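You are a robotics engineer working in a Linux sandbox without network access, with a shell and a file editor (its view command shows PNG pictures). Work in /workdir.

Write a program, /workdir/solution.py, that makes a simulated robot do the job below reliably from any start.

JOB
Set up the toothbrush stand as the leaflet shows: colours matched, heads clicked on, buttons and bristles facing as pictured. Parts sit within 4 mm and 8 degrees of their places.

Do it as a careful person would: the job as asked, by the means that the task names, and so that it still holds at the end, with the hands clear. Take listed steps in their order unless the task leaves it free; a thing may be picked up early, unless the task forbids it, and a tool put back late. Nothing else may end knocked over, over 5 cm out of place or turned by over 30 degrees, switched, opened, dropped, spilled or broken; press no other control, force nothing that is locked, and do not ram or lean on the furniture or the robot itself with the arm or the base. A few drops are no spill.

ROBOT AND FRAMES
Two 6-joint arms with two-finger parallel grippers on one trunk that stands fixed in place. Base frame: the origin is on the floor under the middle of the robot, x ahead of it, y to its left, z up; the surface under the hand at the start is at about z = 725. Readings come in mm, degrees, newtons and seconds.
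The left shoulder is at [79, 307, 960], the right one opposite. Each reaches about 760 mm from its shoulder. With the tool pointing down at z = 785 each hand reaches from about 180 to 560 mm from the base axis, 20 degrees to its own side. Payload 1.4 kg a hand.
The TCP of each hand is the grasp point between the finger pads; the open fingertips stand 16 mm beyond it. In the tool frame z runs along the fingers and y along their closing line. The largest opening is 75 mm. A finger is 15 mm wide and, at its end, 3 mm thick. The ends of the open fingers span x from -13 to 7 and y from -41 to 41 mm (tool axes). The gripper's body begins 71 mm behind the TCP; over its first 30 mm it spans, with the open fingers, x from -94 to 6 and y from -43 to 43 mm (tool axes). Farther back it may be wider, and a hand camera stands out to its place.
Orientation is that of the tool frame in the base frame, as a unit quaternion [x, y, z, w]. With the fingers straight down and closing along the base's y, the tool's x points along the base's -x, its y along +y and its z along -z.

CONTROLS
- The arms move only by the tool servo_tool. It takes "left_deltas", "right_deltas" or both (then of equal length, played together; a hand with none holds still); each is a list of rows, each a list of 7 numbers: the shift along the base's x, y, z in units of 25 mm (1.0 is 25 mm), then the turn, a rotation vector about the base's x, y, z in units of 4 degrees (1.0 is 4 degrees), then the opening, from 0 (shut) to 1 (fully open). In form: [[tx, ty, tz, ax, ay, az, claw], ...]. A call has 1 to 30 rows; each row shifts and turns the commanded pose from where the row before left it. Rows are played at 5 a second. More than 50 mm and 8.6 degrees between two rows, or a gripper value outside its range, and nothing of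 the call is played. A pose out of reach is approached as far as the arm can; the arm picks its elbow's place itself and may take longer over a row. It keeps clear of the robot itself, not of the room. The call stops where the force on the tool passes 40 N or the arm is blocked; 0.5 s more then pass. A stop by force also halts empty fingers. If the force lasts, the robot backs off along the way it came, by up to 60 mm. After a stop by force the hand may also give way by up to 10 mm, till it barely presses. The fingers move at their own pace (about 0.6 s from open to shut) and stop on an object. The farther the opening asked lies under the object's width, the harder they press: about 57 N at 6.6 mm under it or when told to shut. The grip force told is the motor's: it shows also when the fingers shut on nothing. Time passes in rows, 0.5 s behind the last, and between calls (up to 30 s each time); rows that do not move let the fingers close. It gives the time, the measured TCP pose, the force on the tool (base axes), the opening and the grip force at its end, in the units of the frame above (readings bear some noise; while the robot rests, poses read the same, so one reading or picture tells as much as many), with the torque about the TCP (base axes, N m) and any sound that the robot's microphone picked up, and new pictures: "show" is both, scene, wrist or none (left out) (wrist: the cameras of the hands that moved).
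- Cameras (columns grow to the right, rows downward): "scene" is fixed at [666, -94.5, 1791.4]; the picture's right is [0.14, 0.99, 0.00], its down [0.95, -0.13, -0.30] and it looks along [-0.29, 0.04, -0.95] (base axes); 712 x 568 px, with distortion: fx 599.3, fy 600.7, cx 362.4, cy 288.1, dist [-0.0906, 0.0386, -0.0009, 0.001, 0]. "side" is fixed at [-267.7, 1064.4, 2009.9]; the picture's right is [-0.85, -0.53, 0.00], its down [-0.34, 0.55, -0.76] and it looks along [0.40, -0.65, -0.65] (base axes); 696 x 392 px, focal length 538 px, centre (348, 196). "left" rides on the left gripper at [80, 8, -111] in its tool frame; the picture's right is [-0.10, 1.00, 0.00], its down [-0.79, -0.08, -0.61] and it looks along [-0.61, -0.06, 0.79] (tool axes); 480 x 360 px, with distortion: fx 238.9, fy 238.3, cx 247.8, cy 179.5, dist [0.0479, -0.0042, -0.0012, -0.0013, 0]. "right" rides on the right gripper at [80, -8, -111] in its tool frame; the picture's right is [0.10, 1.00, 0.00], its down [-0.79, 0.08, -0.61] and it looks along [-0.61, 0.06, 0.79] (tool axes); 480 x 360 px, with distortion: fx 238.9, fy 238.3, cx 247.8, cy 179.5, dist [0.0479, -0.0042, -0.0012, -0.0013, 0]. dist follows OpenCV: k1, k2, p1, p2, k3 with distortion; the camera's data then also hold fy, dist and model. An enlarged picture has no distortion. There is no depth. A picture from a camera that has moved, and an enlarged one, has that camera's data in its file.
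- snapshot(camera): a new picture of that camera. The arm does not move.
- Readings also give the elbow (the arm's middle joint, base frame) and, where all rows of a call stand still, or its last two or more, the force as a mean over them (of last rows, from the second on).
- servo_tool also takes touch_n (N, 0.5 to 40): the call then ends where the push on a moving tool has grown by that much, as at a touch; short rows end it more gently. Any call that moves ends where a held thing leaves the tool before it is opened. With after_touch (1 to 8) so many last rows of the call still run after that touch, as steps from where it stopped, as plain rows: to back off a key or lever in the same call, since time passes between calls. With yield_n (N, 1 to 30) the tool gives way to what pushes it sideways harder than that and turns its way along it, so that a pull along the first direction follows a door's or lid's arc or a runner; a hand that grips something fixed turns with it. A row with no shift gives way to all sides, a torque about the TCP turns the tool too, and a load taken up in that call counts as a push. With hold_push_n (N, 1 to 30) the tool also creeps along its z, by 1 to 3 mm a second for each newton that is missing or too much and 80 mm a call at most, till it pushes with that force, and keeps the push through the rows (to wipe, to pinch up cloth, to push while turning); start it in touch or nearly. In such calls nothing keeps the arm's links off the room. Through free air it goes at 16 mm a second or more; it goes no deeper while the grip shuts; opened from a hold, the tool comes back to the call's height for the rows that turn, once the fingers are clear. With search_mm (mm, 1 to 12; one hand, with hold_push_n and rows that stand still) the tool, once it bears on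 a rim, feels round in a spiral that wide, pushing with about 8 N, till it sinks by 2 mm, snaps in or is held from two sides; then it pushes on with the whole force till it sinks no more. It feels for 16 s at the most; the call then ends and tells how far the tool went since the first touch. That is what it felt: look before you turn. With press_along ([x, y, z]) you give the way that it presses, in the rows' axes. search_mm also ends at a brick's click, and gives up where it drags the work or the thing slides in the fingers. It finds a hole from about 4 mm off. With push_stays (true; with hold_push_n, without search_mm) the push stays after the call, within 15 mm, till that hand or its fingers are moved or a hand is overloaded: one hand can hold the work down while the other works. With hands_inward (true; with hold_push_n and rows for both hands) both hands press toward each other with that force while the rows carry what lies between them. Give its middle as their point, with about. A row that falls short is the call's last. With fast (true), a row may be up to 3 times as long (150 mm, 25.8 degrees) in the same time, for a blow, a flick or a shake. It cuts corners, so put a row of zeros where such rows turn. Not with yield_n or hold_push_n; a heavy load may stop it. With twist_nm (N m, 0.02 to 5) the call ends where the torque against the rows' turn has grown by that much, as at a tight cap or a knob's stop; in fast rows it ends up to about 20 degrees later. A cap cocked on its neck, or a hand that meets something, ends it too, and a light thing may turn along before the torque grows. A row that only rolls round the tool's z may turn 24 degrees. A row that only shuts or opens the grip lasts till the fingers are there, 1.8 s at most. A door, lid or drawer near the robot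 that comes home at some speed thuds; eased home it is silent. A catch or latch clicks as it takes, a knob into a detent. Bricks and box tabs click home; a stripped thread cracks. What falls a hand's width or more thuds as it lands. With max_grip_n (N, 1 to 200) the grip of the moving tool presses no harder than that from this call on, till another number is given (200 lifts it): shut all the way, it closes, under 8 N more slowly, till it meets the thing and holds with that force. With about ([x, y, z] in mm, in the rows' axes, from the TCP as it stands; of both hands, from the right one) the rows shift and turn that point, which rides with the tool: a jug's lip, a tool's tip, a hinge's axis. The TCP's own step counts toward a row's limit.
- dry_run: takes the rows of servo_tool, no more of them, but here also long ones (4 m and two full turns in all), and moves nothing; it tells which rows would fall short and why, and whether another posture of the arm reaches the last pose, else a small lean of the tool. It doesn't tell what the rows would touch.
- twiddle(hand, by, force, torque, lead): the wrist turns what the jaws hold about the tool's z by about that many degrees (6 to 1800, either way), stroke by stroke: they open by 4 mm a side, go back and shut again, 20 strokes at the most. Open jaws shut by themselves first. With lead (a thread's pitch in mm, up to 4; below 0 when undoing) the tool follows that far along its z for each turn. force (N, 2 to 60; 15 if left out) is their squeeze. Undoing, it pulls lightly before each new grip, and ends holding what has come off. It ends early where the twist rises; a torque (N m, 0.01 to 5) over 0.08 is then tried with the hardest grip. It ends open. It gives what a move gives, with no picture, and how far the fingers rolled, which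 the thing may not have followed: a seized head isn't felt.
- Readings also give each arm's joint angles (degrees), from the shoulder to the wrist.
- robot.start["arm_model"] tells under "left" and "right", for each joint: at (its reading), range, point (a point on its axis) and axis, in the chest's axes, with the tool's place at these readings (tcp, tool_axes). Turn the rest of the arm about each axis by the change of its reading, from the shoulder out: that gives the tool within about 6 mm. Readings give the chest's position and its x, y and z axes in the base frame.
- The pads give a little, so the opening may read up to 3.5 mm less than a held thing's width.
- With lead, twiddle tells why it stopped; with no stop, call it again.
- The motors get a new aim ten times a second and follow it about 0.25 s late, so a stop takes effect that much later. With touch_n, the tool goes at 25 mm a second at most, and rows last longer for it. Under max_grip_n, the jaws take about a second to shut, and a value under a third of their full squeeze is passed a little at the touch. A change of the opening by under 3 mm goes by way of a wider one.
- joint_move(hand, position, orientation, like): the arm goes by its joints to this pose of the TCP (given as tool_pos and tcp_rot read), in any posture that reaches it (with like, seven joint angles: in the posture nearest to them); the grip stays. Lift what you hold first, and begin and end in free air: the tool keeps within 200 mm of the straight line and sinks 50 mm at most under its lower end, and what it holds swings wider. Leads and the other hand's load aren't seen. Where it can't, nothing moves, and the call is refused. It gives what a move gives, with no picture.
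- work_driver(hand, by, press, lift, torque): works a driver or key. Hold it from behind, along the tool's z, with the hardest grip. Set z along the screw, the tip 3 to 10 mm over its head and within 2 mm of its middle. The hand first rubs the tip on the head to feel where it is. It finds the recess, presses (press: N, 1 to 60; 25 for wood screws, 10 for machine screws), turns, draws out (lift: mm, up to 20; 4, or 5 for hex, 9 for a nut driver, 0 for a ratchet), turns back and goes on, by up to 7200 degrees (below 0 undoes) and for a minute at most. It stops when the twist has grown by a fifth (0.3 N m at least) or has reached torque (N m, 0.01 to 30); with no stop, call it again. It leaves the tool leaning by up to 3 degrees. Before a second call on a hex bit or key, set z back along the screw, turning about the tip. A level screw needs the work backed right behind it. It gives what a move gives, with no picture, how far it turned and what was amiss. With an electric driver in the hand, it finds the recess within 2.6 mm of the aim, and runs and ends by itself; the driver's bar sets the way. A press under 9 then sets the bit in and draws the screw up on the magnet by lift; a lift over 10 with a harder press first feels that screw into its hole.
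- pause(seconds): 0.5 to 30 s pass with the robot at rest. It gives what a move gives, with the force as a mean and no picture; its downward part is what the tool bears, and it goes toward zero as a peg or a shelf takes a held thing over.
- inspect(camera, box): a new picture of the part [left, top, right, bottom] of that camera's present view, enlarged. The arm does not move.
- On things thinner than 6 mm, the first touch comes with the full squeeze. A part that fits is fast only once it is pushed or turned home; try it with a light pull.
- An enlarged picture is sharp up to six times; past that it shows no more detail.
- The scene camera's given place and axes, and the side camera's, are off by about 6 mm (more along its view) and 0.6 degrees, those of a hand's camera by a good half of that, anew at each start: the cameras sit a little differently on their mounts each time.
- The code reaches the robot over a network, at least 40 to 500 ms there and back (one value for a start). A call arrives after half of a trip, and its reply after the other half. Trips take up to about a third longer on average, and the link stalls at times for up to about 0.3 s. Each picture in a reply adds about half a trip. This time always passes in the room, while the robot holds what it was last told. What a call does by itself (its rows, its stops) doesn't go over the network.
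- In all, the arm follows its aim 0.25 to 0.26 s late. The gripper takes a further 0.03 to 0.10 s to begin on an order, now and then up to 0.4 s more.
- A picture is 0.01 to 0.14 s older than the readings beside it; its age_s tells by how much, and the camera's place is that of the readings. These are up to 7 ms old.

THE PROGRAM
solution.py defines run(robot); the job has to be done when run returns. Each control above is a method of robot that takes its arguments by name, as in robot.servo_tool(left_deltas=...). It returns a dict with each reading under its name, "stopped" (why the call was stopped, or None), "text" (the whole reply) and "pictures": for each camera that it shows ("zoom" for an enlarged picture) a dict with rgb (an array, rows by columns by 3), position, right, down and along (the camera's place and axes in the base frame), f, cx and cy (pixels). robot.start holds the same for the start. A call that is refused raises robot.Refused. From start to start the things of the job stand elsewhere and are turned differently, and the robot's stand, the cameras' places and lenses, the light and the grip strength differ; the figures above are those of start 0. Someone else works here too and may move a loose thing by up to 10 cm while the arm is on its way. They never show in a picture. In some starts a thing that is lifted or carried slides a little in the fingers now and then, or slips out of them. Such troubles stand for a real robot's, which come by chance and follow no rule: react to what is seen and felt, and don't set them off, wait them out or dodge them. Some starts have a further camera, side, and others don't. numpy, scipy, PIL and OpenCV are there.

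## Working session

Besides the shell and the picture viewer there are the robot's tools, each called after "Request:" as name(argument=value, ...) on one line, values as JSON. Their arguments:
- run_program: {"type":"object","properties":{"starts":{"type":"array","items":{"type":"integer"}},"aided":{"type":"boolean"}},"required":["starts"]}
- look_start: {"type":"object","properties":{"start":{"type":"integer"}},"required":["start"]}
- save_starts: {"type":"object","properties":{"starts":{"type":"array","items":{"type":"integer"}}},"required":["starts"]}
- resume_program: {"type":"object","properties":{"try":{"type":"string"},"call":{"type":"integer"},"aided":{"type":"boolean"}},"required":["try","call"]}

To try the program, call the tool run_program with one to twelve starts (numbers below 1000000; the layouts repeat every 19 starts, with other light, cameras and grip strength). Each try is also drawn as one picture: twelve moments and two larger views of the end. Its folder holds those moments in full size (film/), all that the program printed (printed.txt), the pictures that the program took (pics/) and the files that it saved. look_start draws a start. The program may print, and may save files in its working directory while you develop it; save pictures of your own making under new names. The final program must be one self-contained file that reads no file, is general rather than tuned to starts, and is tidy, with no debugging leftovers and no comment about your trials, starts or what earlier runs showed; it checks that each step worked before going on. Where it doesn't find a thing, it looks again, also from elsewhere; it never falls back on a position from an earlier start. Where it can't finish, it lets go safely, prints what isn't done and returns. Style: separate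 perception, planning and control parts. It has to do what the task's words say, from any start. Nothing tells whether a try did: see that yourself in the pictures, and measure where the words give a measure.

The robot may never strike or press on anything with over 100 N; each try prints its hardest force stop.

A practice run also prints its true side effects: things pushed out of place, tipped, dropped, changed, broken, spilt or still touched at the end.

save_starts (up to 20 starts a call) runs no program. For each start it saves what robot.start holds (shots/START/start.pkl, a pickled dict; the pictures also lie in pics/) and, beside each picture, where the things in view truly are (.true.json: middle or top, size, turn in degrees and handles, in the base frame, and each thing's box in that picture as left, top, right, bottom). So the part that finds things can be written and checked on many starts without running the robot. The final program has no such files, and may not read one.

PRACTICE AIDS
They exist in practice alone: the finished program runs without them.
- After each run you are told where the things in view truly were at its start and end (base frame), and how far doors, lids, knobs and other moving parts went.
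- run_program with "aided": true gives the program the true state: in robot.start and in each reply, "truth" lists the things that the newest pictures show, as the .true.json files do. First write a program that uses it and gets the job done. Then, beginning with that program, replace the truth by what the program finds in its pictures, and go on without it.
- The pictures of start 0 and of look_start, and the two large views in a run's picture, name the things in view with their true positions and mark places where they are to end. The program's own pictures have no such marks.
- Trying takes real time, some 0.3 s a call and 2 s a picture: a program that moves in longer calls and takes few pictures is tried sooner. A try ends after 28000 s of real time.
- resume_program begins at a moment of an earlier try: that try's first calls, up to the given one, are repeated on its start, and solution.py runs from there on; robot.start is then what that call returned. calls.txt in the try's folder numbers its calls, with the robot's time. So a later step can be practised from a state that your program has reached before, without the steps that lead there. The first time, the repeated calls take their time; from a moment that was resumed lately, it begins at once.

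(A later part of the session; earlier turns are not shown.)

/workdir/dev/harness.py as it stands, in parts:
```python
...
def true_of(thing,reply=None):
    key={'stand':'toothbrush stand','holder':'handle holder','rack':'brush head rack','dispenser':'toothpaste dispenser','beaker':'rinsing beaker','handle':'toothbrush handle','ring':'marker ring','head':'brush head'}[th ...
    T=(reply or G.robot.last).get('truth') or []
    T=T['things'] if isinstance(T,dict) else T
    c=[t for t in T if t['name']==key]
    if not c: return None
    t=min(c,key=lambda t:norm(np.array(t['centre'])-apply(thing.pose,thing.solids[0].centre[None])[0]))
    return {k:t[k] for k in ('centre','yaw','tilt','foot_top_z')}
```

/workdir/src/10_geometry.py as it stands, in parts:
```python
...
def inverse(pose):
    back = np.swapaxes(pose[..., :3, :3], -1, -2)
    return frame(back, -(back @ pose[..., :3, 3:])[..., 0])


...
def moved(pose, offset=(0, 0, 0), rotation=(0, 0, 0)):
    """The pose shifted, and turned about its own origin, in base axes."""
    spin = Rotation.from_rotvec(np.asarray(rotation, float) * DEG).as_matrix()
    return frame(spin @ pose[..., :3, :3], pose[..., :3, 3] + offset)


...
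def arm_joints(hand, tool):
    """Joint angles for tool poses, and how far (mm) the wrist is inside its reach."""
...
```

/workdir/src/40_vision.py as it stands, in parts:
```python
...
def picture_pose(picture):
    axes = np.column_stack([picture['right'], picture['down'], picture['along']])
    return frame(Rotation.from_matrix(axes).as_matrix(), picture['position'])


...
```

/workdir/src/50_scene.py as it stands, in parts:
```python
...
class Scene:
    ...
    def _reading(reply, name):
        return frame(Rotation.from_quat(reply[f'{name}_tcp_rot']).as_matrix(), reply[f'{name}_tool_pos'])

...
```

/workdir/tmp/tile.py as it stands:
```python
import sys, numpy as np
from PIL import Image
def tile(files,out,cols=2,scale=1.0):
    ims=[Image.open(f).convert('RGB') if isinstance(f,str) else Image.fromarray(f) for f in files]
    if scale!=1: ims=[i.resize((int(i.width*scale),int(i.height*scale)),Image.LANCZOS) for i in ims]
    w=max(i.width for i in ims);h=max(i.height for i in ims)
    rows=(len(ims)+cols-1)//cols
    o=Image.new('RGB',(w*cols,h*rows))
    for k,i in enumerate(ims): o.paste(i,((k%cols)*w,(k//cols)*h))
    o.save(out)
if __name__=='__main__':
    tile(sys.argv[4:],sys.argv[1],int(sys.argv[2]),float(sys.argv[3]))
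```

```bash
cd /workdir/runs/010_start0 && grep -v "      see" log.txt | sed -e 's/  */ /g' -e "s/'centre': //g;s/'yaw'//g;s/'tilt'//g;s/'foot_top_z'//g" | cut -c1-330
```

```text
[10 0s] []
[15 0s] align [-0.28 -1.02 1.4 ] [ 0. -0.12 0.36] 
[17 0s] align [-1.31 -0.99 -2.96] [ 0.37 0.34 -0.18] 
[19 0s] align [ 0.08 -0.11 0.56] [ 0.29 0.04 -0.09] 
[20 38s] gripped green handle F [0.27, -0.11, 1.18] M [0.05, 0.0, 0.0] w 22.5 g 57.1 lag [-0.31 -1.54 -1.08 0.24 0.15 -0.1 ]
[21 0s] in hand [14.82 0.64 85.99] {[374.0, 147.0, 805.0], : -100.0, : 0, : [731.0, 879.0]}
[22 40s] lift F [-0.2, -0.9, -1.7] M [0.0, -0.03, 0.01] w 22.5 g 56.8 lag [ 0.14 -1.82 3.54 -0.13 -0.15 -0.25]
[23 42s] lift F [0.3, -0.1, -1.0] M [-0.02, 0.03, 0.01] w 22.5 g 56.9 lag [ 2.7 -2.59 5.1 -0.36 -0.68 -0.17]
[25 0s] in hand [14.41 0.68 85.88] {[369.0, 149.0, 831.0], : -100.0, : 1, : [757.0, 905.0]}
[30 0s] align [ 1.17 0.23 -0.63] [0.2 0.43 0.21] rel [ 0.42 -0.61 30.63] rot [ 0.38 -0.29 -0.21] sd [0.26 0.32 0.38] [0.21 0.18 0.5 ]
[32 0s] align [ 1.23 -0.85 1.2 ] [-0.6 -0.16 0. ] rel [-2.03 -1.06 28.81] rot [-0.03 0.62 -0. ] sd [0.27 0.32 0.38] [0.21 0.18 0.44]
[34 0s] align [-0.33 -0.3 1.3 ] [-0.27 0.17 -0.01] rel [-0.58 0.72 28.7 ] rot [0.22 0.23 0.01] sd [0.26 0.31 0.36] [0.2 0.18 0.39]
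[36 0s] align [ 0.04 -0.58 0.72] [ 0.15 0.12 -0.08] rel [-0.31 0.22 29.29] rot [ 0.09 -0.18 0.08] sd [0.25 0.3 0.35] [0.19 0.17 0.36]
[38 0s] align [-0.01 -0.48 0.12] [ 0.19 0.22 -0.07] rel [-0.12 0.37 29.89] rot [ 0.17 -0.23 0.07] sd [0.24 0.29 0.34] [0.19 0.17 0.33]
[39 0s] scene rel [-0.11 0.37 29.89] rot [ 0.17 -0.23 0.07] sd [0.24 0.29 0.34] [0.19 0.17 0.33]
[41 0s] down 15.0 rel [ 0.06 0.7 20.21] rot [ 0.17 -0.16 0.05] sd [0.24 0.29 0.35] [0.19 0.17 0.31] F [0.9, 0.1, -1.5] M [-0.02, 0.01, -0.05] w 22.5 g 57.5 lag [ 1.46 -1.57 -0.13 -0.29 0.01 -0.05] {[354.0, 39.0, 830.0], : -77.0, : 0, : [756.0, 904.0]}
[43 0s] down 0 rel [-0.34 0.32 4.37] rot [ 0.11 -0.13 0.06] sd [0.24 0.3 0.35] [0.19 0.17 0.3 ] F [-0.7, -0.3, -1.2] M [0.0, 0.0, 0.03] w 22.5 g 56.9 lag [ 1.42 -2.04 0.82 -0.29 -0.05 -0.14] {[354.0, 39.0, 814.0], : -77.0, : 0, : [740.0, 888.0]}
[45 0s] push 3 rel [-0.95 -0.46 1.32] rot [ 0. -0.02 -0.05] sd [0.41 0.47 0.77] [0.42 0.41 0.68] F [-0.1, -0.1, 1.5] M [0.0, -0.03, 0.04] w 22.5 g 57.3 lag [-1.34 0.75 -3.12 0.44 0.67 -0.07] {[353.0, 39.0, 811.0], : -77.0, : 1, : [737.0, 885.0]}
[50 0s] placed green handle rel [-0.52 -0.75 1.3 ] rot [ 0.35 -0.01 -0.04] sd [0.37 0.41 0.66] [0.35 0.3 0.66] {[353.0, 39.0, 811.0], : -77.0, : 0, : [737.0, 885.0]} {[377.0, -76.0, 755.0], : -78.0, : 0, : [725.0, 785.0]}
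[56 0s] align [ 0.36 -3.22 0.08] [ 0.59 -0.35 -0.06] 
[58 0s] align [-0.09 -1.07 0.14] [0.23 0.04 0.1 ] 
[60 0s] align [ 1.67 -1.05 -1.63] [0.16 0.19 0.07] 
[62 0s] align [0.32 0.02 0.59] [ 0.25 -0.06 -0.24] 
[63 103s] gripped purple handle F [0.15, 0.02, 0.24] M [0.01, 0.03, -0.02] w 22.1 g 57.2 lag [ 0.81 -1.95 -0.14 0.17 -0.15 -0.13]
[64 0s] in hand [51.22 -0.43 72.25] {[386.0, 212.0, 805.0], : -100.0, : 1, : [731.0, 880.0]}
[65 106s] lift F [1.0, 0.0, -0.3] M [-0.02, 0.01, 0.0] w 22.1 g 56.9 lag [ 3.24 -1.83 5.5 -0.04 -0.9 -0.02]
[66 108s] lift F [0.1, 0.3, -1.1] M [-0.04, -0.01, -0.01] w 22.1 g 57.2 lag [ 5.33 -2.5 5.7 -0.23 -1.12 -0.22]
[68 0s] in hand [50.34 -0.55 73.38] {[382.0, 213.0, 833.0], : -100.0, : 2, : [758.0, 907.0]}
[73 0s] align [ 0.74 -0.78 4.6 ] [-0.5 -0.09 0.07] rel [-1.71 -0.54 25.4 ] rot [ 0.01 0.51 -0.07] sd [0.26 0.28 0.3 ] [0.19 0.18 0.57]
[75 0s] align [ 0.74 -1.16 1.8 ] [-0.03 0.23 -0.06] rel [-1.26 -0.13 28.21] rot [ 0.23 -0.02 0.06] sd [0.26 0.28 0.3 ] [0.17 0.16 0.51]
[77 0s] align [ 0.3 -1.89 1.93] [ 0.16 -0.13 0.07] rel [-1.72 -0.15 28.07] rot [-0.16 -0.13 -0.07] sd [0.25 0.27 0.28] [0.16 0.15 0.47]
[79 0s] align [-1.87 -0.45 -2.22] [ 0.3 0.31 -0.29] rel [ 0.51 2.29 32.23] rot [ 0.24 -0.36 0.29] sd [0.25 0.26 0.28] [0.15 0.14 0.43]
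[81 0s] align [-1.91 -0.03 -2.08] [ 0.5 0.33 -0.25] rel [ 1.22 2.22 32.09] rot [ 0.22 -0.56 0.25] sd [0.24 0.25 0.26] [0.15 0.14 0.41]
[83 0s] scene rel [-0.42 -0.39 31.68] rot [-0.11 0.04 0.12] sd [0.56 0.88 0.33] [0.15 0.14 0.43]
[85 0s] down 15.0 rel [ 1.99 1.75 18.95] rot [ 0.05 -0.31 0.21] sd [0.24 0.26 0.27] [0.15 0.13 0.39] F [0.7, 0.8, 1.1] M [-0.01, 0.04, 0.0] w 22.1 g 56.8 lag [ 2.49 -4.05 0.06 -0.45 -0.57 -0.34] {[377.0, -69.0, 830.0], : -79.0, : 0, : [756.0, 904.0]}
[87 0s] down 0 rel [0.58 1.01 5.32] rot [0.33 0.03 0.08] sd [0.24 0.27 0.26] [0.14 0.13 0.37] F [-0.1, -0.2, -0.2] M [-0.01, 0.03, -0.01] w 22.1 g 57.1 lag [ 2.5 -4.61 -0.93 -0.8 -0.37 -0.32] {[375.0, -69.0, 816.0], : -79.0, : 0, : [742.0, 890.0]}
[89 0s] push 3 rel [ 0.62 -0.2 0.51] rot [ 0.18 -0.02 -0.15] sd [0.41 0.44 0.52] [0.47 0.44 0.82] F [0.6, 0.3, 1.5] M [-0.02, -0.03, 0.04] w 22.1 g 56.9 lag [ -5.5 4.8 -10.03 1.51 1.56 -0.41] {[375.0, -69.0, 811.0], : -79.0, : 0, : [737.0, 885.0]}
[94 0s] placed purple handle rel [ 0.84 -0.35 0.75] rot [ 0.45 -0.33 -2.14] sd [0.68 0.82 0.44] [0.49 0.41 0.63] {[375.0, -69.0, 811.0], : -79.0, : 0, : [737.0, 885.0]} {[377.0, -76.0, 755.0], : -78.0, : 0, : [725.0, 785.0]}
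[101 0s] align [ 2.56 -0.13 2.16] [-0.23 -0.23 0. ] 
[103 0s] align [-1.95 0.64 0.19] [-0.2 0.04 -0.07] 
[105 0s] align [-0.03 -0.2 1.83] [-0.31 -0.16 -0.13] 
[107 0s] align [-2.07 0.66 -2.45] [ 0.32 0.63 -0.15] 
[109 0s] align [ 0.36 -1.3 0.81] [-0.23 -0.22 -0.12] 
[111 178s] gripped green ring F [-0.27, 0.23, -0.07] M [0.0, -0.01, -0.04] w 16.7 g 57.2 lag [ 0.88 -0.26 1.02 -0.03 -0.27 -0.12]
[112 0s] in hand [ 3.91 -0.06 16.28] {[328.0, -413.0, 729.0], : -177.0, : 0, : [725.0, 733.0]}
[113 180s] lift F [0.4, -0.5, -0.1] M [0.04, 0.01, -0.04] w 16.7 g 57.3 lag [ 1.38 -0.12 2.64 -0.14 -0.28 0.04]
[114 182s] lift F [0.7, 0.6, -0.2] M [-0.01, -0.02, 0.01] w 16.7 g 56.7 lag [ 0.86 0.3 2.11 -0.03 -0.3 0.05]
[116 0s] in hand [ 3.69 -0.02 16.61] {[329.0, -414.0, 761.0], : -177.0, : 0, : [757.0, 765.0]}
[121 0s] align [ 1.38 1.31 -0.26] [-0.13 0.28 0.08] rel [-1.68 0.69 30.27] rot [-0.21 -0.23 -0.08] sd [0.59 0.28 0.57] [0.91 0.85 3.36]
[123 0s] align [0.54 0.5 1.1 ] [ 0.25 -0.07 0.02] rel [-0.75 0.29 28.9 ] rot [-0.03 0.26 -0.02] sd [0.56 0.27 0.53] [0.81 0.77 3.16]
[125 0s] align [-0.04 0.73 1.19] [-0.14 -0.34 -0.05] rel [-0.66 -0.21 28.8 ] rot [0.37 0.01 0.05] sd [0.53 0.25 0.51] [0.74 0.7 3. ]
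[127 0s] align [-0.95 0.99 2.2 ] [-0.07 -0.02 -0.1 ] rel [-0.52 -1.24 27.8 ] rot [ 0.04 -0.06 0.1 ] sd [0.51 0.24 0.5 ] [0.69 0.65 2.86]
[129 0s] align [-0.14 1.81 1.37] [ 0.12 -0.22 -0.11] rel [-1.66 -0.79 28.62] rot [0.16 0.19 0.11] sd [0.49 0.24 0.49] [0.64 0.61 2.73]
[131 0s] scene rel [-1.2 2.26 30.76] rot [-0.47 -0.3 -0.4 ] sd [0.73 1.32 1.94] [0.83 0.64 6.78]
[133 0s] down 15.0 rel [ 0.45 0.58 20.15] rot [-0.03 -0.72 -0.97] sd [0.56 0.32 0.6 ] [0.68 0.6 5.66] F [-0.7, -0.6, 0.4] M [-0.02, 0.01, 0.0] w 16.7 g 56.7 lag [ 0.25 1.35 -1.98 -0.07 0.22 0.3 ] {[355.0, 42.0, 880.0], : -112.0, : 1, : [876.0, 884.0]}
[135 0s] down 0 rel [ 0.83 -0.08 10.72] rot [-0.71 -1.98 -1.33] sd [0.83 0.42 0.83] [0.72 0.79 6.82] F [0.4, 0.9, 4.6] M [-0.02, 0.02, 0.01] w 16.7 g 57.0 lag [-1.69 -0.38 -8.98 -0.63 0.59 0.29] {[356.0, 43.0, 872.0], : -111.0, : 1, : [868.0, 876.0]}
[137 0s] push 2 rel [ 0.9 -0.06 10.32] rot [-0.31 -0.95 -2.58] sd [0.74 0.37 0.73] [1.05 1.05 5.51] F [-2.1, -1.6, 2.6] M [0.01, -0.01, -0.02] w 17.0 g 57.0 lag [ -2.2 -0.52 -13.96 -1.11 1. 0.12] {[356.0, 43.0, 872.0], : -110.0, : 0, : [867.0, 876.0]}
[139 0s] push 5 rel [ 0.82 -0.09 10.26] rot [-0.44 -0.89 -1.42] sd [0.72 0.35 0.71] [1.2 1.14 4.95] F [-0.9, -0.5, 6.8] M [-0.03, -0.01, -0.04] w 17.0 g 57.0 lag [ -4.83 -3.68 -22.52 -2.04 1.9 0.4 ] {[356.0, 42.0, 871.0], : -108.0, : 0, : [867.0, 875.0]}
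[141 0s] push 10 rel [ 1.07 0.02 10.01] rot [-0.7 -1.03 -1.08] sd [0.71 0.34 0.69] [1.27 1.18 4.59] F [-0.4, -0.1, 11.4] M [-0.07, 0.02, -0.01] w 17.0 g 56.5 lag [ -9.33 -9.59 -36.73 -3.94 3.61 0.35] {[356.0, 42.0, 871.0], : -107.0, : 0, : [867.0, 875.0]}
[146 0s] placed green ring rel [-2.38 1.07 2.6 ] rot [-0.47 -0.45 1.13] sd [0.9 0.38 1.03] [1.5 1.96 4. ] {[354.0, 40.0, 863.0], : -111.0, : 0, : [859.0, 867.0]} {[353.0, 39.0, 811.0], : -75.0, : 0, : [737.0, 885.0]}
[152 0s] align [1.15 0.17 1.02] [-0.06 0.02 0.13] 
[154 0s] align [ 2.71 0.16 -0.81] [-0.19 -0.51 0.07] 
[156 0s] align [-2.94 1.05 -0.63] [0.24 0.58 0.08] 
[158 247s] gripped purple ring F [-0.08, -0.01, 0.31] M [0.02, -0.02, 0.01] w 16.5 g 57.2 lag [-2.29 2.13 -2.31 0.31 0.73 0.1 ]
[159 0s] in hand [ 7.78 -0.05 15.01] {[590.0, -397.0, 729.0], : -114.0, : 0, : [725.0, 733.0]}
[160 249s] lift F [0.9, -0.1, -1.8] M [-0.04, 0.01, -0.01] w 16.5 g 57.2 lag [ 1.1 1.29 4.46 0.17 -0.25 0.09]
[161 251s] lift F [-0.3, 0.4, -0.4] M [0.0, 0.03, -0.03] w 16.5 g 57.3 lag [ 2.96 0.78 6.51 0.15 -0.5 0.08]
[163 0s] in hand [ 7.48 -0.05 16.28] {[585.0, -396.0, 752.0], : -114.0, : 1, : [748.0, 757.0]}
[168 0s] align [-0.39 1.56 -2.44] [-0.34 0.22 -0.21] rel [-0.5 -1.43 32.47] rot [ 0.14 -0.38 0.21] sd [1.28 0.3 0.43] [0.68 0.64 5.47]
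[170 0s] align [-1.09 0.59 -0.66] [-0.53 0.32 -0.63] rel [ 0.71 -0.99 30.72] rot [ 0.24 -0.57 0.63] sd [1.12 0.28 0.39] [0.58 0.57 5.33]
[172 0s] align [ 1.45 -0.18 1.88] [ 0.18 -0.36 -0.31] rel [-1.17 1.06 28.08] rot [0.07 0.39 0.31] sd [1.07 0.27 0.38] [0.52 0.51 5.21]
[174 0s] align [ 0.19 -1.07 2.03] [-0.08 -0.13 -0.58] rel [ 0.47 1.08 27.97] rot [0.14 0.05 0.58] sd [1.03 0.26 0.37] [0.47 0.47 5.11]
[176 0s] align [ 0.66 -0.07 1.98] [ 0.05 -0.42 -0.45] rel [-0.59 0.56 27.98] rot [0.2 0.36 0.45] sd [0.98 0.25 0.36] [0.44 0.44 5.01]
[178 0s] scene rel [-0.26 -0.94 30.6 ] rot [-0.05 0.06 -0.11] sd [1. 0.85 0.43] [0.44 0.44 5.01]
[180 0s] down 15.0 rel [ 0.79 -0.41 19.37] rot [ 0.11 -0.37 0.08] sd [1.01 0.26 0.38] [0.42 0.41 4.93] F [0.5, -1.8, 0.0] M [-0.01, -0.02, 0.01] w 16.5 g 57.0 lag [ 0.26 2.28 -0.28 -0.1 -0.07 0.01] {[376.0, -69.0, 883.0], : -81.0, : 3, : [878.0, 887.0]}
[182 0s] down 0 rel [0.02 0.59 3.47] rot [ 0.19 -0.37 0.13] sd [1.07 0.34 0.46] [0.41 0.4 4.89] F [0.6, -0.4, -0.1] M [0.02, 0.01, 0.04] w 16.5 g 57.1 lag [ 0.98 2.45 0.41 -0.17 -0.18 -0.11] {[374.0, -69.0, 867.0], : -81.0, : 3, : [863.0, 872.0]}
[184 0s] push 2 rel [-2.07 0.33 -0.3 ] rot [-0.03 0.07 0.11] sd [1.12 0.56 1.05] [1.08 1.08 4.99] F [-0.4, -0.2, 0.1] M [0.0, 0.02, 0.01] w 16.5 g 57.0 lag [-4.83 -0.95 -4.31 -1.06 1.47 -0.01] {[373.0, -71.0, 863.0], : -81.0, : 3, : [859.0, 868.0]}
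[186 0s] push 5 rel [-2.18 0.33 -0.36] rot [-0.19 0.07 0. ] sd [1.2 0.75 1.44] [1.47 1.47 5.09] F [-0.4, -0.3, 4.2] M [-0.01, 0.01, 0.01] w 16.5 g 57.0 lag [-15.5 -9.23 -16.36 -2.91 4.4 0.11] {[373.0, -70.0, 863.0], : -81.0, : 3, : [859.0, 868.0]}
[188 0s] push 10 rel [-1.77 0.22 -0.3 ] rot [-0.24 0.26 2.2 ] sd [1.82 1. 1.78] [1.86 1.95 8.74] F [-0.1, 0.1, 9.9] M [0.02, -0.03, -0.02] w 16.5 g 57.4 lag [-35.25 -23.21 -33.56 -6.03 9.24 0.47] {[373.0, -70.0, 863.0], : -82.0, : 3, : [859.0, 868.0]}
[193 0s] placed purple ring rel [-2.21 0.29 1.1 ] rot [ 0.01 -0.07 -3.06] sd [1.33 0.36 0.55] [0.93 1.84 5.71] {[375.0, -70.0, 863.0], : -84.0, : 0, : [859.0, 867.0]} {[375.0, -69.0, 811.0], : -80.0, : 0, : [737.0, 885.0]}
[195 304s] !! ['heard: thud']
[199 0s] align [2.07 1.35 1.73] [-0.17 -0.28 -0.24] 
[201 0s] align [ 0.69 -0.85 1.92] [-0.2 0.09 -0.35] 
[203 0s] align [ 1.46 -1.16 1.3 ] [-0.3 -0.22 -0.06] 
[205 0s] align [-0.81 0. -0.47] [ 0.09 -0. 0.04] 
[207 0s] align [ 0.94 0.99 -2.22] [0.03 0.12 0.03] 
[209 0s] align [-0.45 0.28 -0.54] [-0.05 0.22 0.13] 
[210 323s] gripped first head F [-0.82, -0.14, 0.34] M [-0.03, 0.01, 0.01] w 12.4 g 56.8 lag [ 0.75 1.24 0.6 0.22 0.47 -0.21]
[211 0s] in hand [ 6.17 0.51 17.25] {[455.0, -321.0, 769.0], : -83.0, : 1, : [733.0, 805.0]}
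[212 325s] lift F [0.1, -0.8, 0.0] M [0.03, -0.04, 0.0] w 12.4 g 56.9 lag [ 2.36 1.18 5.7 0.26 -0.13 -0.13]
[213 327s] lift F [0.5, 0.1, -0.2] M [0.0, -0.02, 0.0] w 12.4 g 57.1 lag [ 2.94 1.15 5.87 0.29 -0.24 -0.13]
[215 0s] in hand [ 6.15 0.53 17.31] {[453.0, -321.0, 796.0], : -84.0, : 1, : [760.0, 832.0]}
[216 333s] !! stopped in row 13 (right hand): the held thing left the tool; the commanded pose is now the measured one ['heard: thud, thud', 'stopped in row 13 (right hand): the held thing left the tool; the commanded pose is now the measured one']
[220 0s] align [1.97 3.31 1.61] [ 0.32 0.38 -0.32] rel [ 2.73 -2.72 21.31] rot [ 0.28 -0.42 0.31] sd [1.55 1.58 1.31] [1.52 1.52 3.1 ]
[222 0s] align [ 0.46 -0.23 0.36] [0.1 0.05 0.07] rel [-0.32 -0.36 22.64] rot [ 0.02 -0.11 -0.07] sd [1.55 1.58 1.31] [1.52 1.52 3.1 ]
[224 0s] align [ 0.89 -0.75 0.18] [-0.02 -0.2 -0.01] rel [-0.99 -0.7 22.83] rot [-0.18 0.07 0.02] sd [1.55 1.58 1.31] [1.52 1.52 3.1 ]
[226 0s] align [ 0.64 -0.76 0.72] [-0.02 -0.15 -0.03] rel [-0.95 -0.43 22.3 ] rot [-0.14 0.07 0.03] sd [1.55 1.58 1.31] [1.52 1.52 3.1 ]
[228 0s] align [ 0.63 -0.14 1.3 ] [ 0.07 -0.23 -0.02] rel [-0.33 -0.62 21.71] rot [-0.24 -0. 0.02] sd [1.55 1.58 1.3 ] [1.52 1.52 3.1 ]
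[230 0s] scene rel [-3.38 0.97 20.59] rot [-0.2 0.04 -0.36] sd [1.8 1.7 1.35] [1.52 1.52 3.1 ]
[232 0s] down 11.5 rel [-0.85 1.92 19.11] rot [0.51 0.79 0.29] sd [1.56 1.61 1.33] [1.52 1.51 3.1 ] F [-0.2, 1.2, 1.5] M [-0.02, -0.02, 0.02] w 0.0 g 43.9 lag [ 2.47 1.52 1.82 -0.15 0.11 -0.24] {[345.0, -336.0, 732.0], : -131.0, : 91, : [721.0, 743.0]}
[234 0s] down 0 rel [-4.8 8.32 19.47] rot [2.42 1.94 0.3 ] sd [1.58 1.61 1.34] [1.52 1.51 3.1 ] F [1.0, 1.6, 7.6] M [-0.01, 0.0, 0.0] w 0.0 g 43.9 lag [-2.12 -3.15 -9.56 -1.96 1.53 -0.36] {[345.0, -336.0, 732.0], : -131.0, : 91, : [721.0, 743.0]}
[236 0s] push 3 rel [-4.45 8.59 19.36] rot [2.78 1.98 0.35] sd [1.65 1.68 1.67] [1.82 1.81 3.26] F [0.1, 0.3, 7.6] M [0.0, 0.0, 0.0] w 0.0 g 43.7 lag [ -5. -6.05 -18.58 -3.31 2.79 -0.38] {[345.0, -336.0, 732.0], : -131.0, : 91, : [721.0, 743.0]}
[238 0s] push 6 rel [-4.46 8.72 19.27] rot [2.86 1.98 0.23] sd [1.73 1.75 1.95] [2.08 2.07 3.41] F [0.1, 0.2, 10.2] M [0.0, -0.01, 0.01] w 0.0 g 43.6 lag [ -7.77 -9.23 -27.39 -4.48 3.79 -0.24] {[345.0, -336.0, 732.0], : -131.0, : 91, : [721.0, 743.0]}
[240 0s] push 10 rel [-4.94 9.66 19.25] rot [3.15 1.88 0.35] sd [1.8 1.82 2.19] [2.3 2.3 3.55] F [-0.7, -0.6, 14.8] M [-0.02, 0.02, 0.0] w 0.0 g 43.8 lag [-12.4 -14.25 -38.88 -5.94 5.32 -0.37] {[345.0, -336.0, 732.0], : -131.0, : 91, : [721.0, 743.0]}
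[242 0s] push 15 rel [-6.05 11.96 19.22] rot [3.61 2. 0.41] sd [1.87 1.89 2.41] [2.51 2.51 3.69] F [-0.5, -0.6, 18.2] M [0.03, 0.0, -0.02] w 0.0 g 43.7 lag [-19.16 -21.91 -52.83 -8.06 7.3 -0.45] {[345.0, -336.0, 732.0], : -131.0, : 91, : [721.0, 743.0]}
[244 0s] push 20 rel [-8.93 18.65 19.13] rot [4.82 2.43 0.32] sd [1.94 1.96 2.61] [2.7 2.7 3.82] F [-0.6, -0.7, 22.3] M [0.01, -0.04, 0.03] w 0.0 g 43.9 lag [-29.28 -32.23 -65.57 -10.59 9.83 -0.46] {[345.0, -336.0, 732.0], : -131.0, : 91, : [721.0, 743.0]}
[249 0s] placed first head rel [ 0.55 3.65 10.95] rot [1.51 0.6 0.21] sd [2.6 2.54 3.31] [3.36 3.36 4.86] {[345.0, -336.0, 732.0], : -131.0, : 91, : [721.0, 743.0]} {[353.0, 38.0, 811.0], : -75.0, : 0, : [737.0, 885.0]}
[255 0s] align [ 2.19 -1.58 1.63] [-0.57 -0.29 -0.03] 
[257 0s] align [-2.13 0.51 -1.51] [-0.08 0.15 -0.35] 
[259 0s] align [-1.29 0.37 -0.76] [-0.12 0.25 -0.01] 
[261 0s] align [2.66 0.47 0.94] [ 0.16 -0.27 -0.05] 
[263 0s] align [-1.48 0.01 -0.79] [ 0.27 0.05 -0.02] 
[265 410s] gripped third head F [-0.09, -0.04, 0.28] M [-0.02, 0.0, 0.01] w 12.2 g 56.5 lag [ 2.65 5.09 4.7 0.43 -0.07 -0.27]
[266 0s] in hand [11.86 0.48 13.28] {[451.0, -419.0, 769.0], : -96.0, : 0, : [733.0, 804.0]}
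[267 412s] lift F [0.8, 0.0, -0.5] M [0.0, 0.02, 0.01] w 12.2 g 56.7 lag [ 3.83 4.49 8.23 0.29 -0.14 -0.29]
[268 414s] lift F [-0.4, -0.8, -0.2] M [-0.03, -0.01, 0.0] w 12.2 g 57.0 lag [ 5.37 3.13 9.32 0.29 -0.61 -0.3 ]
[270 0s] in hand [12.34 0.58 12.63] {[449.0, -418.0, 796.0], : -96.0, : 1, : [761.0, 832.0]}
[275 0s] align [ 1.83 -0.62 0.95] [0.18 0.09 0.24] rel [-0.88 -1.68 22.06] rot [ 0.05 -0.19 -0.24] sd [1.53 1.67 1.3 ] [1.54 1.51 3.15]
[277 0s] align [0.11 1.69 1.72] [ 0.16 -0.32 -0.04] rel [ 1.67 -0.52 21.28] rot [-0.34 -0.1 0.04] sd [1.54 1.69 1.31] [1.54 1.51 3.15]
[279 0s] align [-0.04 1.03 1.78] [-0.11 -0.31 0.02] rel [ 0.96 -0.24 21.23] rot [-0.28 0.16 -0.02] sd [1.54 1.69 1.32] [1.54 1.51 3.15]
[281 0s] align [-1.13 0.64 1.25] [-0.04 0.18 -0.13] rel [ 0.84 1.05 21.74] rot [0.18 0.01 0.13] sd [1.54 1.7 1.32] [1.54 1.51 3.15]
[283 0s] align [-0.56 -0.05 1.28] [-0.04 0.17 -0.24] rel [ 0.06 0.61 21.71] rot [0.17 0.01 0.24] sd [1.54 1.7 1.32] [1.54 1.51 3.15]
[285 0s] scene rel [-3.29 -0.31 22.04] rot [-0.37 -0.14 0.11] sd [1.73 1.79 1.36] [1.54 1.51 3.15]
[287 0s] down 11.5 rel [-0.75 0.1 15.55] rot [0.41 0.58 0.05] sd [1.54 1.75 1.33] [1.54 1.51 3.15] F [0.7, 1.5, 0.5] M [-0.03, -0.01, -0.02] w 12.2 g 56.4 lag [ 4.04 3.06 6.01 0.17 -0.07 -0.15] {[372.0, -71.0, 917.0], : -86.0, : 1, : [882.0, 953.0]}
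[289 0s] down 0 rel [-2.92 7.16 13.68] rot [ 2.28 1.2 -0.43] sd [1.56 1.77 1.36] [1.54 1.52 3.15] F [0.5, 0.3, 2.6] M [0.01, -0.01, -0.05] w 12.2 g 56.8 lag [-1.86 0.27 -3.5 -0.97 1.52 -0.01] {[377.0, -68.0, 915.0], : -87.0, : 3, : [879.0, 951.0]}
[291 0s] push 3 rel [-1.1 3.04 7.06] rot [ 1.24 0.65 -0.41] sd [1.62 1.84 1.67] [1.84 1.82 3.3 ] F [-0.2, 1.1, 5.3] M [-0.02, 0.05, 0.01] w 12.2 g 56.8 lag [-8.43 -4.03 -9.27 -1.89 3.14 0.15] {[374.0, -71.0, 909.0], : -87.0, : 1, : [873.0, 945.0]}
[293 0s] push 6 rel [-1.31 0.74 5.79] rot [0.66 0.5 0.05] sd [1.69 1.9 1.95] [2.09 2.07 3.45] F [0.0, -0.6, 6.7] M [0.0, 0.0, -0.04] w 12.2 g 56.8 lag [-16.34 -10.17 -17.65 -3.33 5.33 0.12] {[373.0, -70.0, 908.0], : -86.0, : 1, : [872.0, 943.0]}
[294 452s] !! ['heard: snap']
[295 0s] push 10 rel [-1. -0.73 1.26] rot [ 0.02 0.28 -0.28] sd [1.76 1.97 2.19] [2.32 2.3 3.59] F [2.1, 0.9, 8.5] M [-0.03, 0.04, 0.01] w 12.2 g 57.0 lag [-28.89 -18.37 -26.34 -5.19 8.24 0.62] {[372.0, -70.0, 903.0], : -87.0, : 0, : [867.0, 938.0]}
[297 0s] push 15 rel [-0.47 -2.13 -0.02] rot [-0. 0.24 -0.2 ] sd [1.92 2.04 2.41] [2.52 2.51 3.73] F [-0.1, -0.4, 13.0] M [-0.04, 0.04, -0.02] w 12.2 g 57.0 lag [-46.23 -29.87 -39.87 -7.89 12.71 0.83] {[372.0, -70.0, 903.0], : -87.0, : 1, : [867.0, 938.0]}
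[299 0s] push 20 rel [ 0.59 -2.52 -0.48] rot [-0.3 -0.07 -0.19] sd [2.01 2.1 2.61] [2.71 2.7 3.86] F [-0.2, 0.1, 18.8] M [0.02, 0.05, -0.01] w 12.2 g 56.7 lag [-64.78 -41.41 -51.92 -10.22 16.93 0.97] {[372.0, -70.0, 903.0], : -87.0, : 1, : [867.0, 938.0]}
[304 0s] placed third head rel [-1.5 0.73 2.47] rot [ 0.65 0.32 -0.35] sd [2.53 2.56 3.29] [3.37 3.36 4.88] {[372.0, -70.0, 903.0], : -87.0, : 0, : [867.0, 938.0]} {[375.0, -70.0, 811.0], : -80.0, : 0, : [737.0, 885.0]}
```

View /workdir/runs/010_start0/film.png

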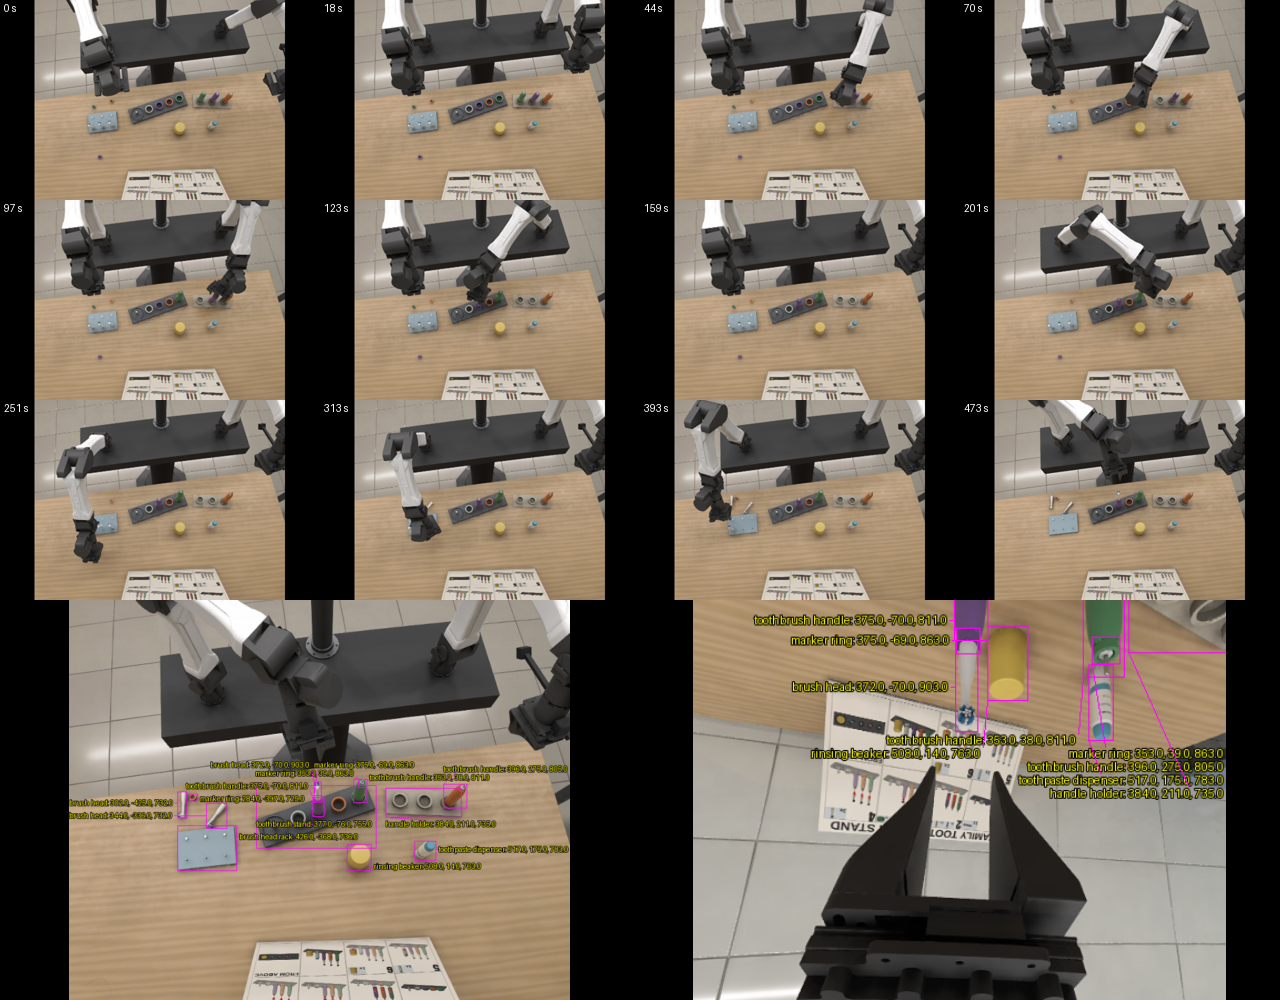

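```bash
cd /workdir && cat > dev/lag.py <<'E'
from load import *
def calls(folder):
    f=open(folder+'/calls.pkl','rb')
    while True:
        try: yield pickle.load(f)
        except EOFError: return
def series(folder,h):
    out=[]
    for i,(n,k,r) in enumerate(calls(folder)):
        if n=='start':
            aim=Scene._reading(r,h); mount=inverse(aim)@picture_pose(r['pictures'][h])
        elif n=='servo_tool' and h+'_deltas' in k:
            path=[aim]
            for row in k[h+'_deltas']: aim=moved(aim,np.array(row[:3])*25,np.array(row[3:6])*4); path.append(aim)
            P=Scene._reading(r,h)
            if r['stopped']: aim=P
            out.append(dict(i=i,aim=aim,path=np.array(path),P=P,F=r[h+'_force'],w=r[h+'_width'],j=r[h+'_joint angles'],stop=r['stopped']))
        elif n in('inspect','snapshot') and k['camera']==h and out:
            out[-1]['P']=picture_pose(list(r['pictures'].values())[0])@inverse(mount)
    return out
if __name__=='__main__':
    h=sys.argv[2]; o=series(sys.argv[1],h); prev=None
    for e in o:
        qa,q=arm_joints(h,e['aim'])[0],arm_joints(h,e['P'])[0]
        if prev is not None and int(sys.argv[3])<=e['i']<=int(sys.argv[4]): print(e['i'],'daim',np.round(qa-prev[0],2),'dq',np.round(q-prev[1],2),'lag',np.round(qa-q,2))
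        prev=qa,q
E
python3 dev/lag.py runs/010_start0 right 96 182 | sed 's/  */ /g'; sed -n '/^\[21[0-9]/p;/^\[26[5-9]/p;/^\[27[0-9]/p' runs/010_start0/log.txt | grep "see" | cut -c1-200; cd runs/010_start0/ov; python3 ../../../tmp/tile.py ../../../tmp/a.png 3 0.7 0209* 0211* 0266* 0275* 0283* 0289*; ls 0209*; python3 -c "
from PIL import Image; import glob; print(Image.open(glob.glob('0209*')[0]).size)"
```

```text
97 daim [-22.42 14.66 34.16 -43.66 -0.04 -2.65] dq [-22.18 14.04 34.58 -43.92 -0.47 -2.22] lag [-0.15 0.5 -0.32 0.24 0.24 -0.12]
99 daim [ 0.24 10.14 -1.29 -8.6 0.25 0.06] dq [-0.03 10.47 -1.18 -8.55 0.25 0.06] lag [ 0.13 0.18 -0.43 0.18 0.24 -0.11]
102 daim [ 0.23 -0.18 -0.44 0.3 -0.1 0.28] dq [ 0.24 0.08 -0.9 0.56 -0.02 0.18] lag [ 0.12 -0.08 0.03 -0.08 0.16 -0.01]
104 daim [ 0.02 -0.42 0.58 -0.23 -0.17 0.05] dq [-0.05 0.01 0.37 -0.14 -0. -0.04] lag [ 0.18 -0.51 0.25 -0.17 -0.01 0.08]
106 daim [ 0.12 7.26 -0.52 -7.03 -0.19 0.2 ] dq [ 0.15 6.59 -0.28 -7.3 -0.26 0.06] lag [0.14 0.16 0. 0.11 0.06 0.22]
108 daim [-0.04 0.5 -0.11 0.31 0.01 0.04] dq [-0.03 0.75 -0.24 0.51 0.18 0.07] lag [ 0.13 -0.09 0.13 -0.1 -0.1 0.19]
110 daim [-0.16 -0.18 0.04 -0.14 -0.1 -0.04] dq [-0.1 -0.05 0.24 -0.37 -0.23 0.07] lag [ 0.07 -0.22 -0.08 0.14 0.03 0.09]
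111 daim [0. 0. 0. 0. 0. 0.] dq [ 0.08 -0.01 -0.11 0.2 -0.01 0.02] lag [-0.01 -0.21 0.03 -0.06 0.04 0.07]
113 daim [ 0.08 -1.55 -0.4 2.03 -0.01 0.02] dq [-0.02 -1.24 -0.29 1.69 0.06 0.04] lag [ 0.09 -0.53 -0.07 0.28 -0.03 0.05]
114 daim [ 0. -4.55 -1.28 5.83 -0. 0. ] dq [ 0.04 -4.62 -1.4 5.97 -0.05 0.01] lag [ 0.05 -0.45 0.04 0.14 0.02 0.04]
117 daim [ 70.5 17.05 -65.83 48.21 -0.71 5.47] dq [ 70.44 16.42 -65.54 48.2 -0.54 5.25] lag [ 0.12 0.17 -0.24 0.14 -0.15 0.26]
119 daim [-0.54 0.73 4.11 -4.71 0.57 -0.38] dq [-0.49 0.24 4.57 -4.91 0.44 -0.23] lag [ 0.07 0.66 -0.7 0.34 -0.02 0.11]
122 daim [-0.1 0.75 -1.2 0.79 0.3 -0.13] dq [-0. 1. -1.43 0.99 -0.01 0.01] lag [-0.03 0.41 -0.47 0.14 0.3 -0.03]
124 daim [-0.08 -0.21 0.09 -0.11 0.22 -0.04] dq [-0.23 -0.02 0.06 -0.1 0.5 -0.1 ] lag [ 0.13 0.22 -0.43 0.14 0.01 0.04]
126 daim [ 0.06 -0.12 0.03 -0. -0.28 0.02] dq [ 0.08 -0.04 0.29 -0.38 -0.28 -0.02] lag [ 0.11 0.14 -0.69 0.52 0.01 0.08]
128 daim [ 0.13 -0.13 -0.27 0.44 0.01 0.14] dq [ 0.06 0.02 -0.26 0.53 0.02 0.05] lag [ 0.17 -0. -0.7 0.44 -0. 0.17]
130 daim [ 0.21 -0.15 -0.05 -0.12 -0.06 0.32] dq [ 0.17 0.16 -0.77 0.52 -0.08 0.14] lag [ 0.21 -0.31 0.02 -0.2 0.02 0.35]
132 daim [-0.35 1.2 1.57 -2.32 0.53 -0.65] dq [-0.2 0.28 2.15 -2.69 0.4 -0.09] lag [ 0.06 0.6 -0.55 0.17 0.15 -0.21]
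134 daim [ 0.16 0.26 3.17 -3.45 -0.1 -0.44] dq [ 0.09 -0.06 2.12 -2.74 0.02 -0.5 ] lag [ 0.13 0.91 0.5 -0.54 0.04 -0.16]
136 daim [ 0.08 1.85 -1.96 1.81 0.22 -0.87] dq [ 0.04 1.09 -1.82 1.8 0.27 -1.07] lag [ 0.16 1.67 0.35 -0.53 -0.02 0.04]
138 daim [ 0.04 0.66 0.95 -0.23 0.43 -2.3 ] dq [ 0.07 -0.09 0.24 -0.07 0.35 -2.01] lag [ 0.14 2.42 1.06 -0.69 0.06 -0.25]
140 daim [ 0.02 1.43 1.11 -0.11 -0. -0.95] dq [ 0.09 -0.24 0.57 -0.47 0.02 -0.92] lag [ 0.07 4.09 1.59 -0.33 0.04 -0.28]
142 daim [ 0.01 -3.02 -1.7 0.12 0.49 -0.53] dq [ 0.04 0.17 -0.56 0.42 0.2 -0.57] lag [ 0.03 0.9 0.45 -0.63 0.33 -0.24]
143 daim [0. 0. 0. 0. 0. 0.] dq [ 0. 0.41 0.84 -0.73 -0.02 -0.12] lag [ 0.03 0.5 -0.38 0.09 0.35 -0.12]
144 daim [ 0.13 -3.91 -3.29 6.49 -0.31 0.42] dq [ 0. -3.54 -2.67 5.95 0.04 0.04] lag [ 0.16 0.13 -1.01 0.63 0. 0.26]
147 daim [-0.02 -2.12 -5.33 7.41 0.15 -0.14] dq [-0.01 -1.79 -5.72 7.56 -0.14 0.11] lag [ 0.14 -0.2 -0.62 0.47 0.29 0.02]
148 daim [-58.51 0.78 43.16 -69.31 -0.59 2.39] dq [-58.55 0.51 42.65 -69.2 -0.21 2.17] lag [ 0.18 0.08 -0.11 0.36 -0.08 0.25]
150 daim [-0.04 9.47 -6.82 -2.42 -0.54 0. ] dq [ 0.01 9.4 -6.56 -2.53 -0.59 0.16] lag [ 0.14 0.15 -0.37 0.47 -0.04 0.09]
153 daim [ 0.07 7.56 -7.74 0.13 0. -0.17] dq [ 0.06 7.13 -7.51 0.88 -0.04 -0.04] lag [ 0.15 0.58 -0.6 -0.27 0.01 -0.04]
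155 daim [ 0.08 0.4 -0.26 -0.63 -0.09 -0.08] dq [ 0.18 0.61 -0.49 -1.3 -0.34 -0.04] lag [ 0.06 0.37 -0.37 0.4 0.26 -0.08]
157 daim [-0.01 -0.21 0.34 0.38 0.25 -0.04] dq [ 0.09 0.01 -0.01 0.26 0.2 -0.26] lag [-0.04 0.14 -0.02 0.52 0.3 0.15]
158 daim [0. 0. 0. 0. 0. 0.] dq [-0.2 -0.05 0.17 -0.26 0.27 -0.01] lag [ 0.16 0.19 -0.19 0.78 0.03 0.16]
160 daim [-0.21 -1.15 0.14 0.88 0.27 -0.01] dq [-0.14 -0.4 -0.05 1.31 0.13 0.02] lag [ 0.09 -0.57 0. 0.35 0.17 0.13]
161 daim [-0. -3.27 -0.48 3.74 -0. 0. ] dq [ 0.03 -3.25 -0.06 3.57 -0.04 -0.04] lag [ 0.06 -0.58 -0.41 0.52 0.21 0.17]
164 daim [ 47.72 -48.16 31.51 12.82 -8.46 10. ] dq [ 47.63 -48.6 31.6 12.96 -8.3 10.01] lag [ 0.15 -0.15 -0.51 0.37 0.05 0.16]
166 daim [ 0.4 2.95 3.89 -6.09 -0.1 0.23] dq [ 0.33 2.6 3.63 -5.56 -0.09 0.15] lag [ 0.21 0.2 -0.25 -0.15 0.05 0.24]
169 daim [ 0.41 0.63 -0.19 0.02 -0.54 0.35] dq [ 0.08 0.24 0.23 -0.68 -0.01 0.06] lag [ 0.54 0.59 -0.67 0.54 -0.48 0.53]
171 daim [ 0.4 0.31 -0.52 0.89 -0.76 0.65] dq [ 0.65 0.46 -0.43 1.06 -1.07 0.92] lag [ 0.29 0.44 -0.76 0.38 -0.17 0.25]
173 daim [-0.18 -0.21 0.02 -0.2 0.03 -0.01] dq [-0.16 0.08 0.09 -0.55 0.05 -0.01] lag [ 0.27 0.14 -0.84 0.72 -0.19 0.26]
175 daim [ 0.09 -0.31 -0.17 0.56 -0.42 0.3 ] dq [ 0. -0.05 -0.14 0.53 -0.24 0.33] lag [ 0.36 -0.12 -0.87 0.74 -0.37 0.23]
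177 daim [ 0.09 -0.32 0.14 -0.19 -0.52 0.33] dq [ 0.06 -0.31 -0.14 0.2 -0.57 0.25] lag [ 0.39 -0.13 -0.59 0.35 -0.33 0.31]
179 daim [ 0.11 1.56 2.24 -3.86 0.04 0.03] dq [ 0.14 1.06 2.01 -3.52 0.03 0.15] lag [ 0.36 0.37 -0.35 0.01 -0.31 0.19]
181 daim [ 0.18 1.7 2.07 -3.78 -0.24 0.22] dq [ 0.15 1.67 2.27 -3.91 -0.05 0.17] lag [ 0.39 0.41 -0.55 0.14 -0.5 0.24]
[211 0s]       see right z fihead:140/0.36/2w MISS sehead:249/0.00/12w MISS rack:25/1.00/2
[214 0s]       see right  beak:78/0.99/1 sehead:139/0.01/0 MISS thhead:133/0.86/6 rack:40/1.00/15 stan:37/0.89/2w fihead:87/0.53/4w -
[215 0s]       see right z fihead:155/0.53/7w - sehead:178/0.00/0 MISS rack:20/1.00/0
[217 0s]       see right  stan:131/0.89/24 disp:96/0.97/29 beak:80/1.00/58 puhand:70/0.90/2 hold:43/1.00/2w fihead:36/0.06/0 MISS puring:24/0.96/1
[219 0s]       see right  stan:109/0.89/7 beak:101/1.00/4 orhand:96/0.90/15 grhand:71/0.97/2 hold:106/1.00/4 puhand:21/1.00/0 fihead:48/0.12/4 MISS grring:24/0.96/1 puring:29/0.97/2
[266 0s]       see right z thhead:218/0.41/5 MISS sehead:103/0.21/17w MISS rack:20/1.00/1
[269 0s]       see right  rack:41/0.98/7 sehead:102/0.10/1w - thhead:56/0.55/5w -
[270 0s]       see right z thhead:218/0.45/3 - sehead:126/0.06/6w -
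[272 0s]       see right  disp:119/0.97/2 beak:94/0.99/4 fihead:126/0.49/73w - grhand:43/1.00/2 puhand:31/1.00/1 thhead:73/0.29/2 MISS puring:29/0.93/1 grring:29/0.97/0 hold:9/1.00/0 -
[274 0s]       see right  disp:123/0.95/5 beak:88/0.98/2 puhand:80/1.00/5 grhand:80/0.99/1 fihead:77/0.53/1w - thhead:25/0.72/10w - puring:28/0.96/0 grring:29/0.90/0 stan:8/0.75/0 - hold:9/1.00/0 -
[275 0s]       see right z beak:48/1.00/10 thhead:123/0.54/3 - puring:41/1.00/1w
[277 0s]       see right z beak:51/1.00/2 thhead:122/0.60/3 - puring:45/1.00/1
[279 0s]       see right z beak:49/1.00/1 thhead:124/0.55/3 - puring:41/1.00/1
0209_right.jpg
(480, 358)
```

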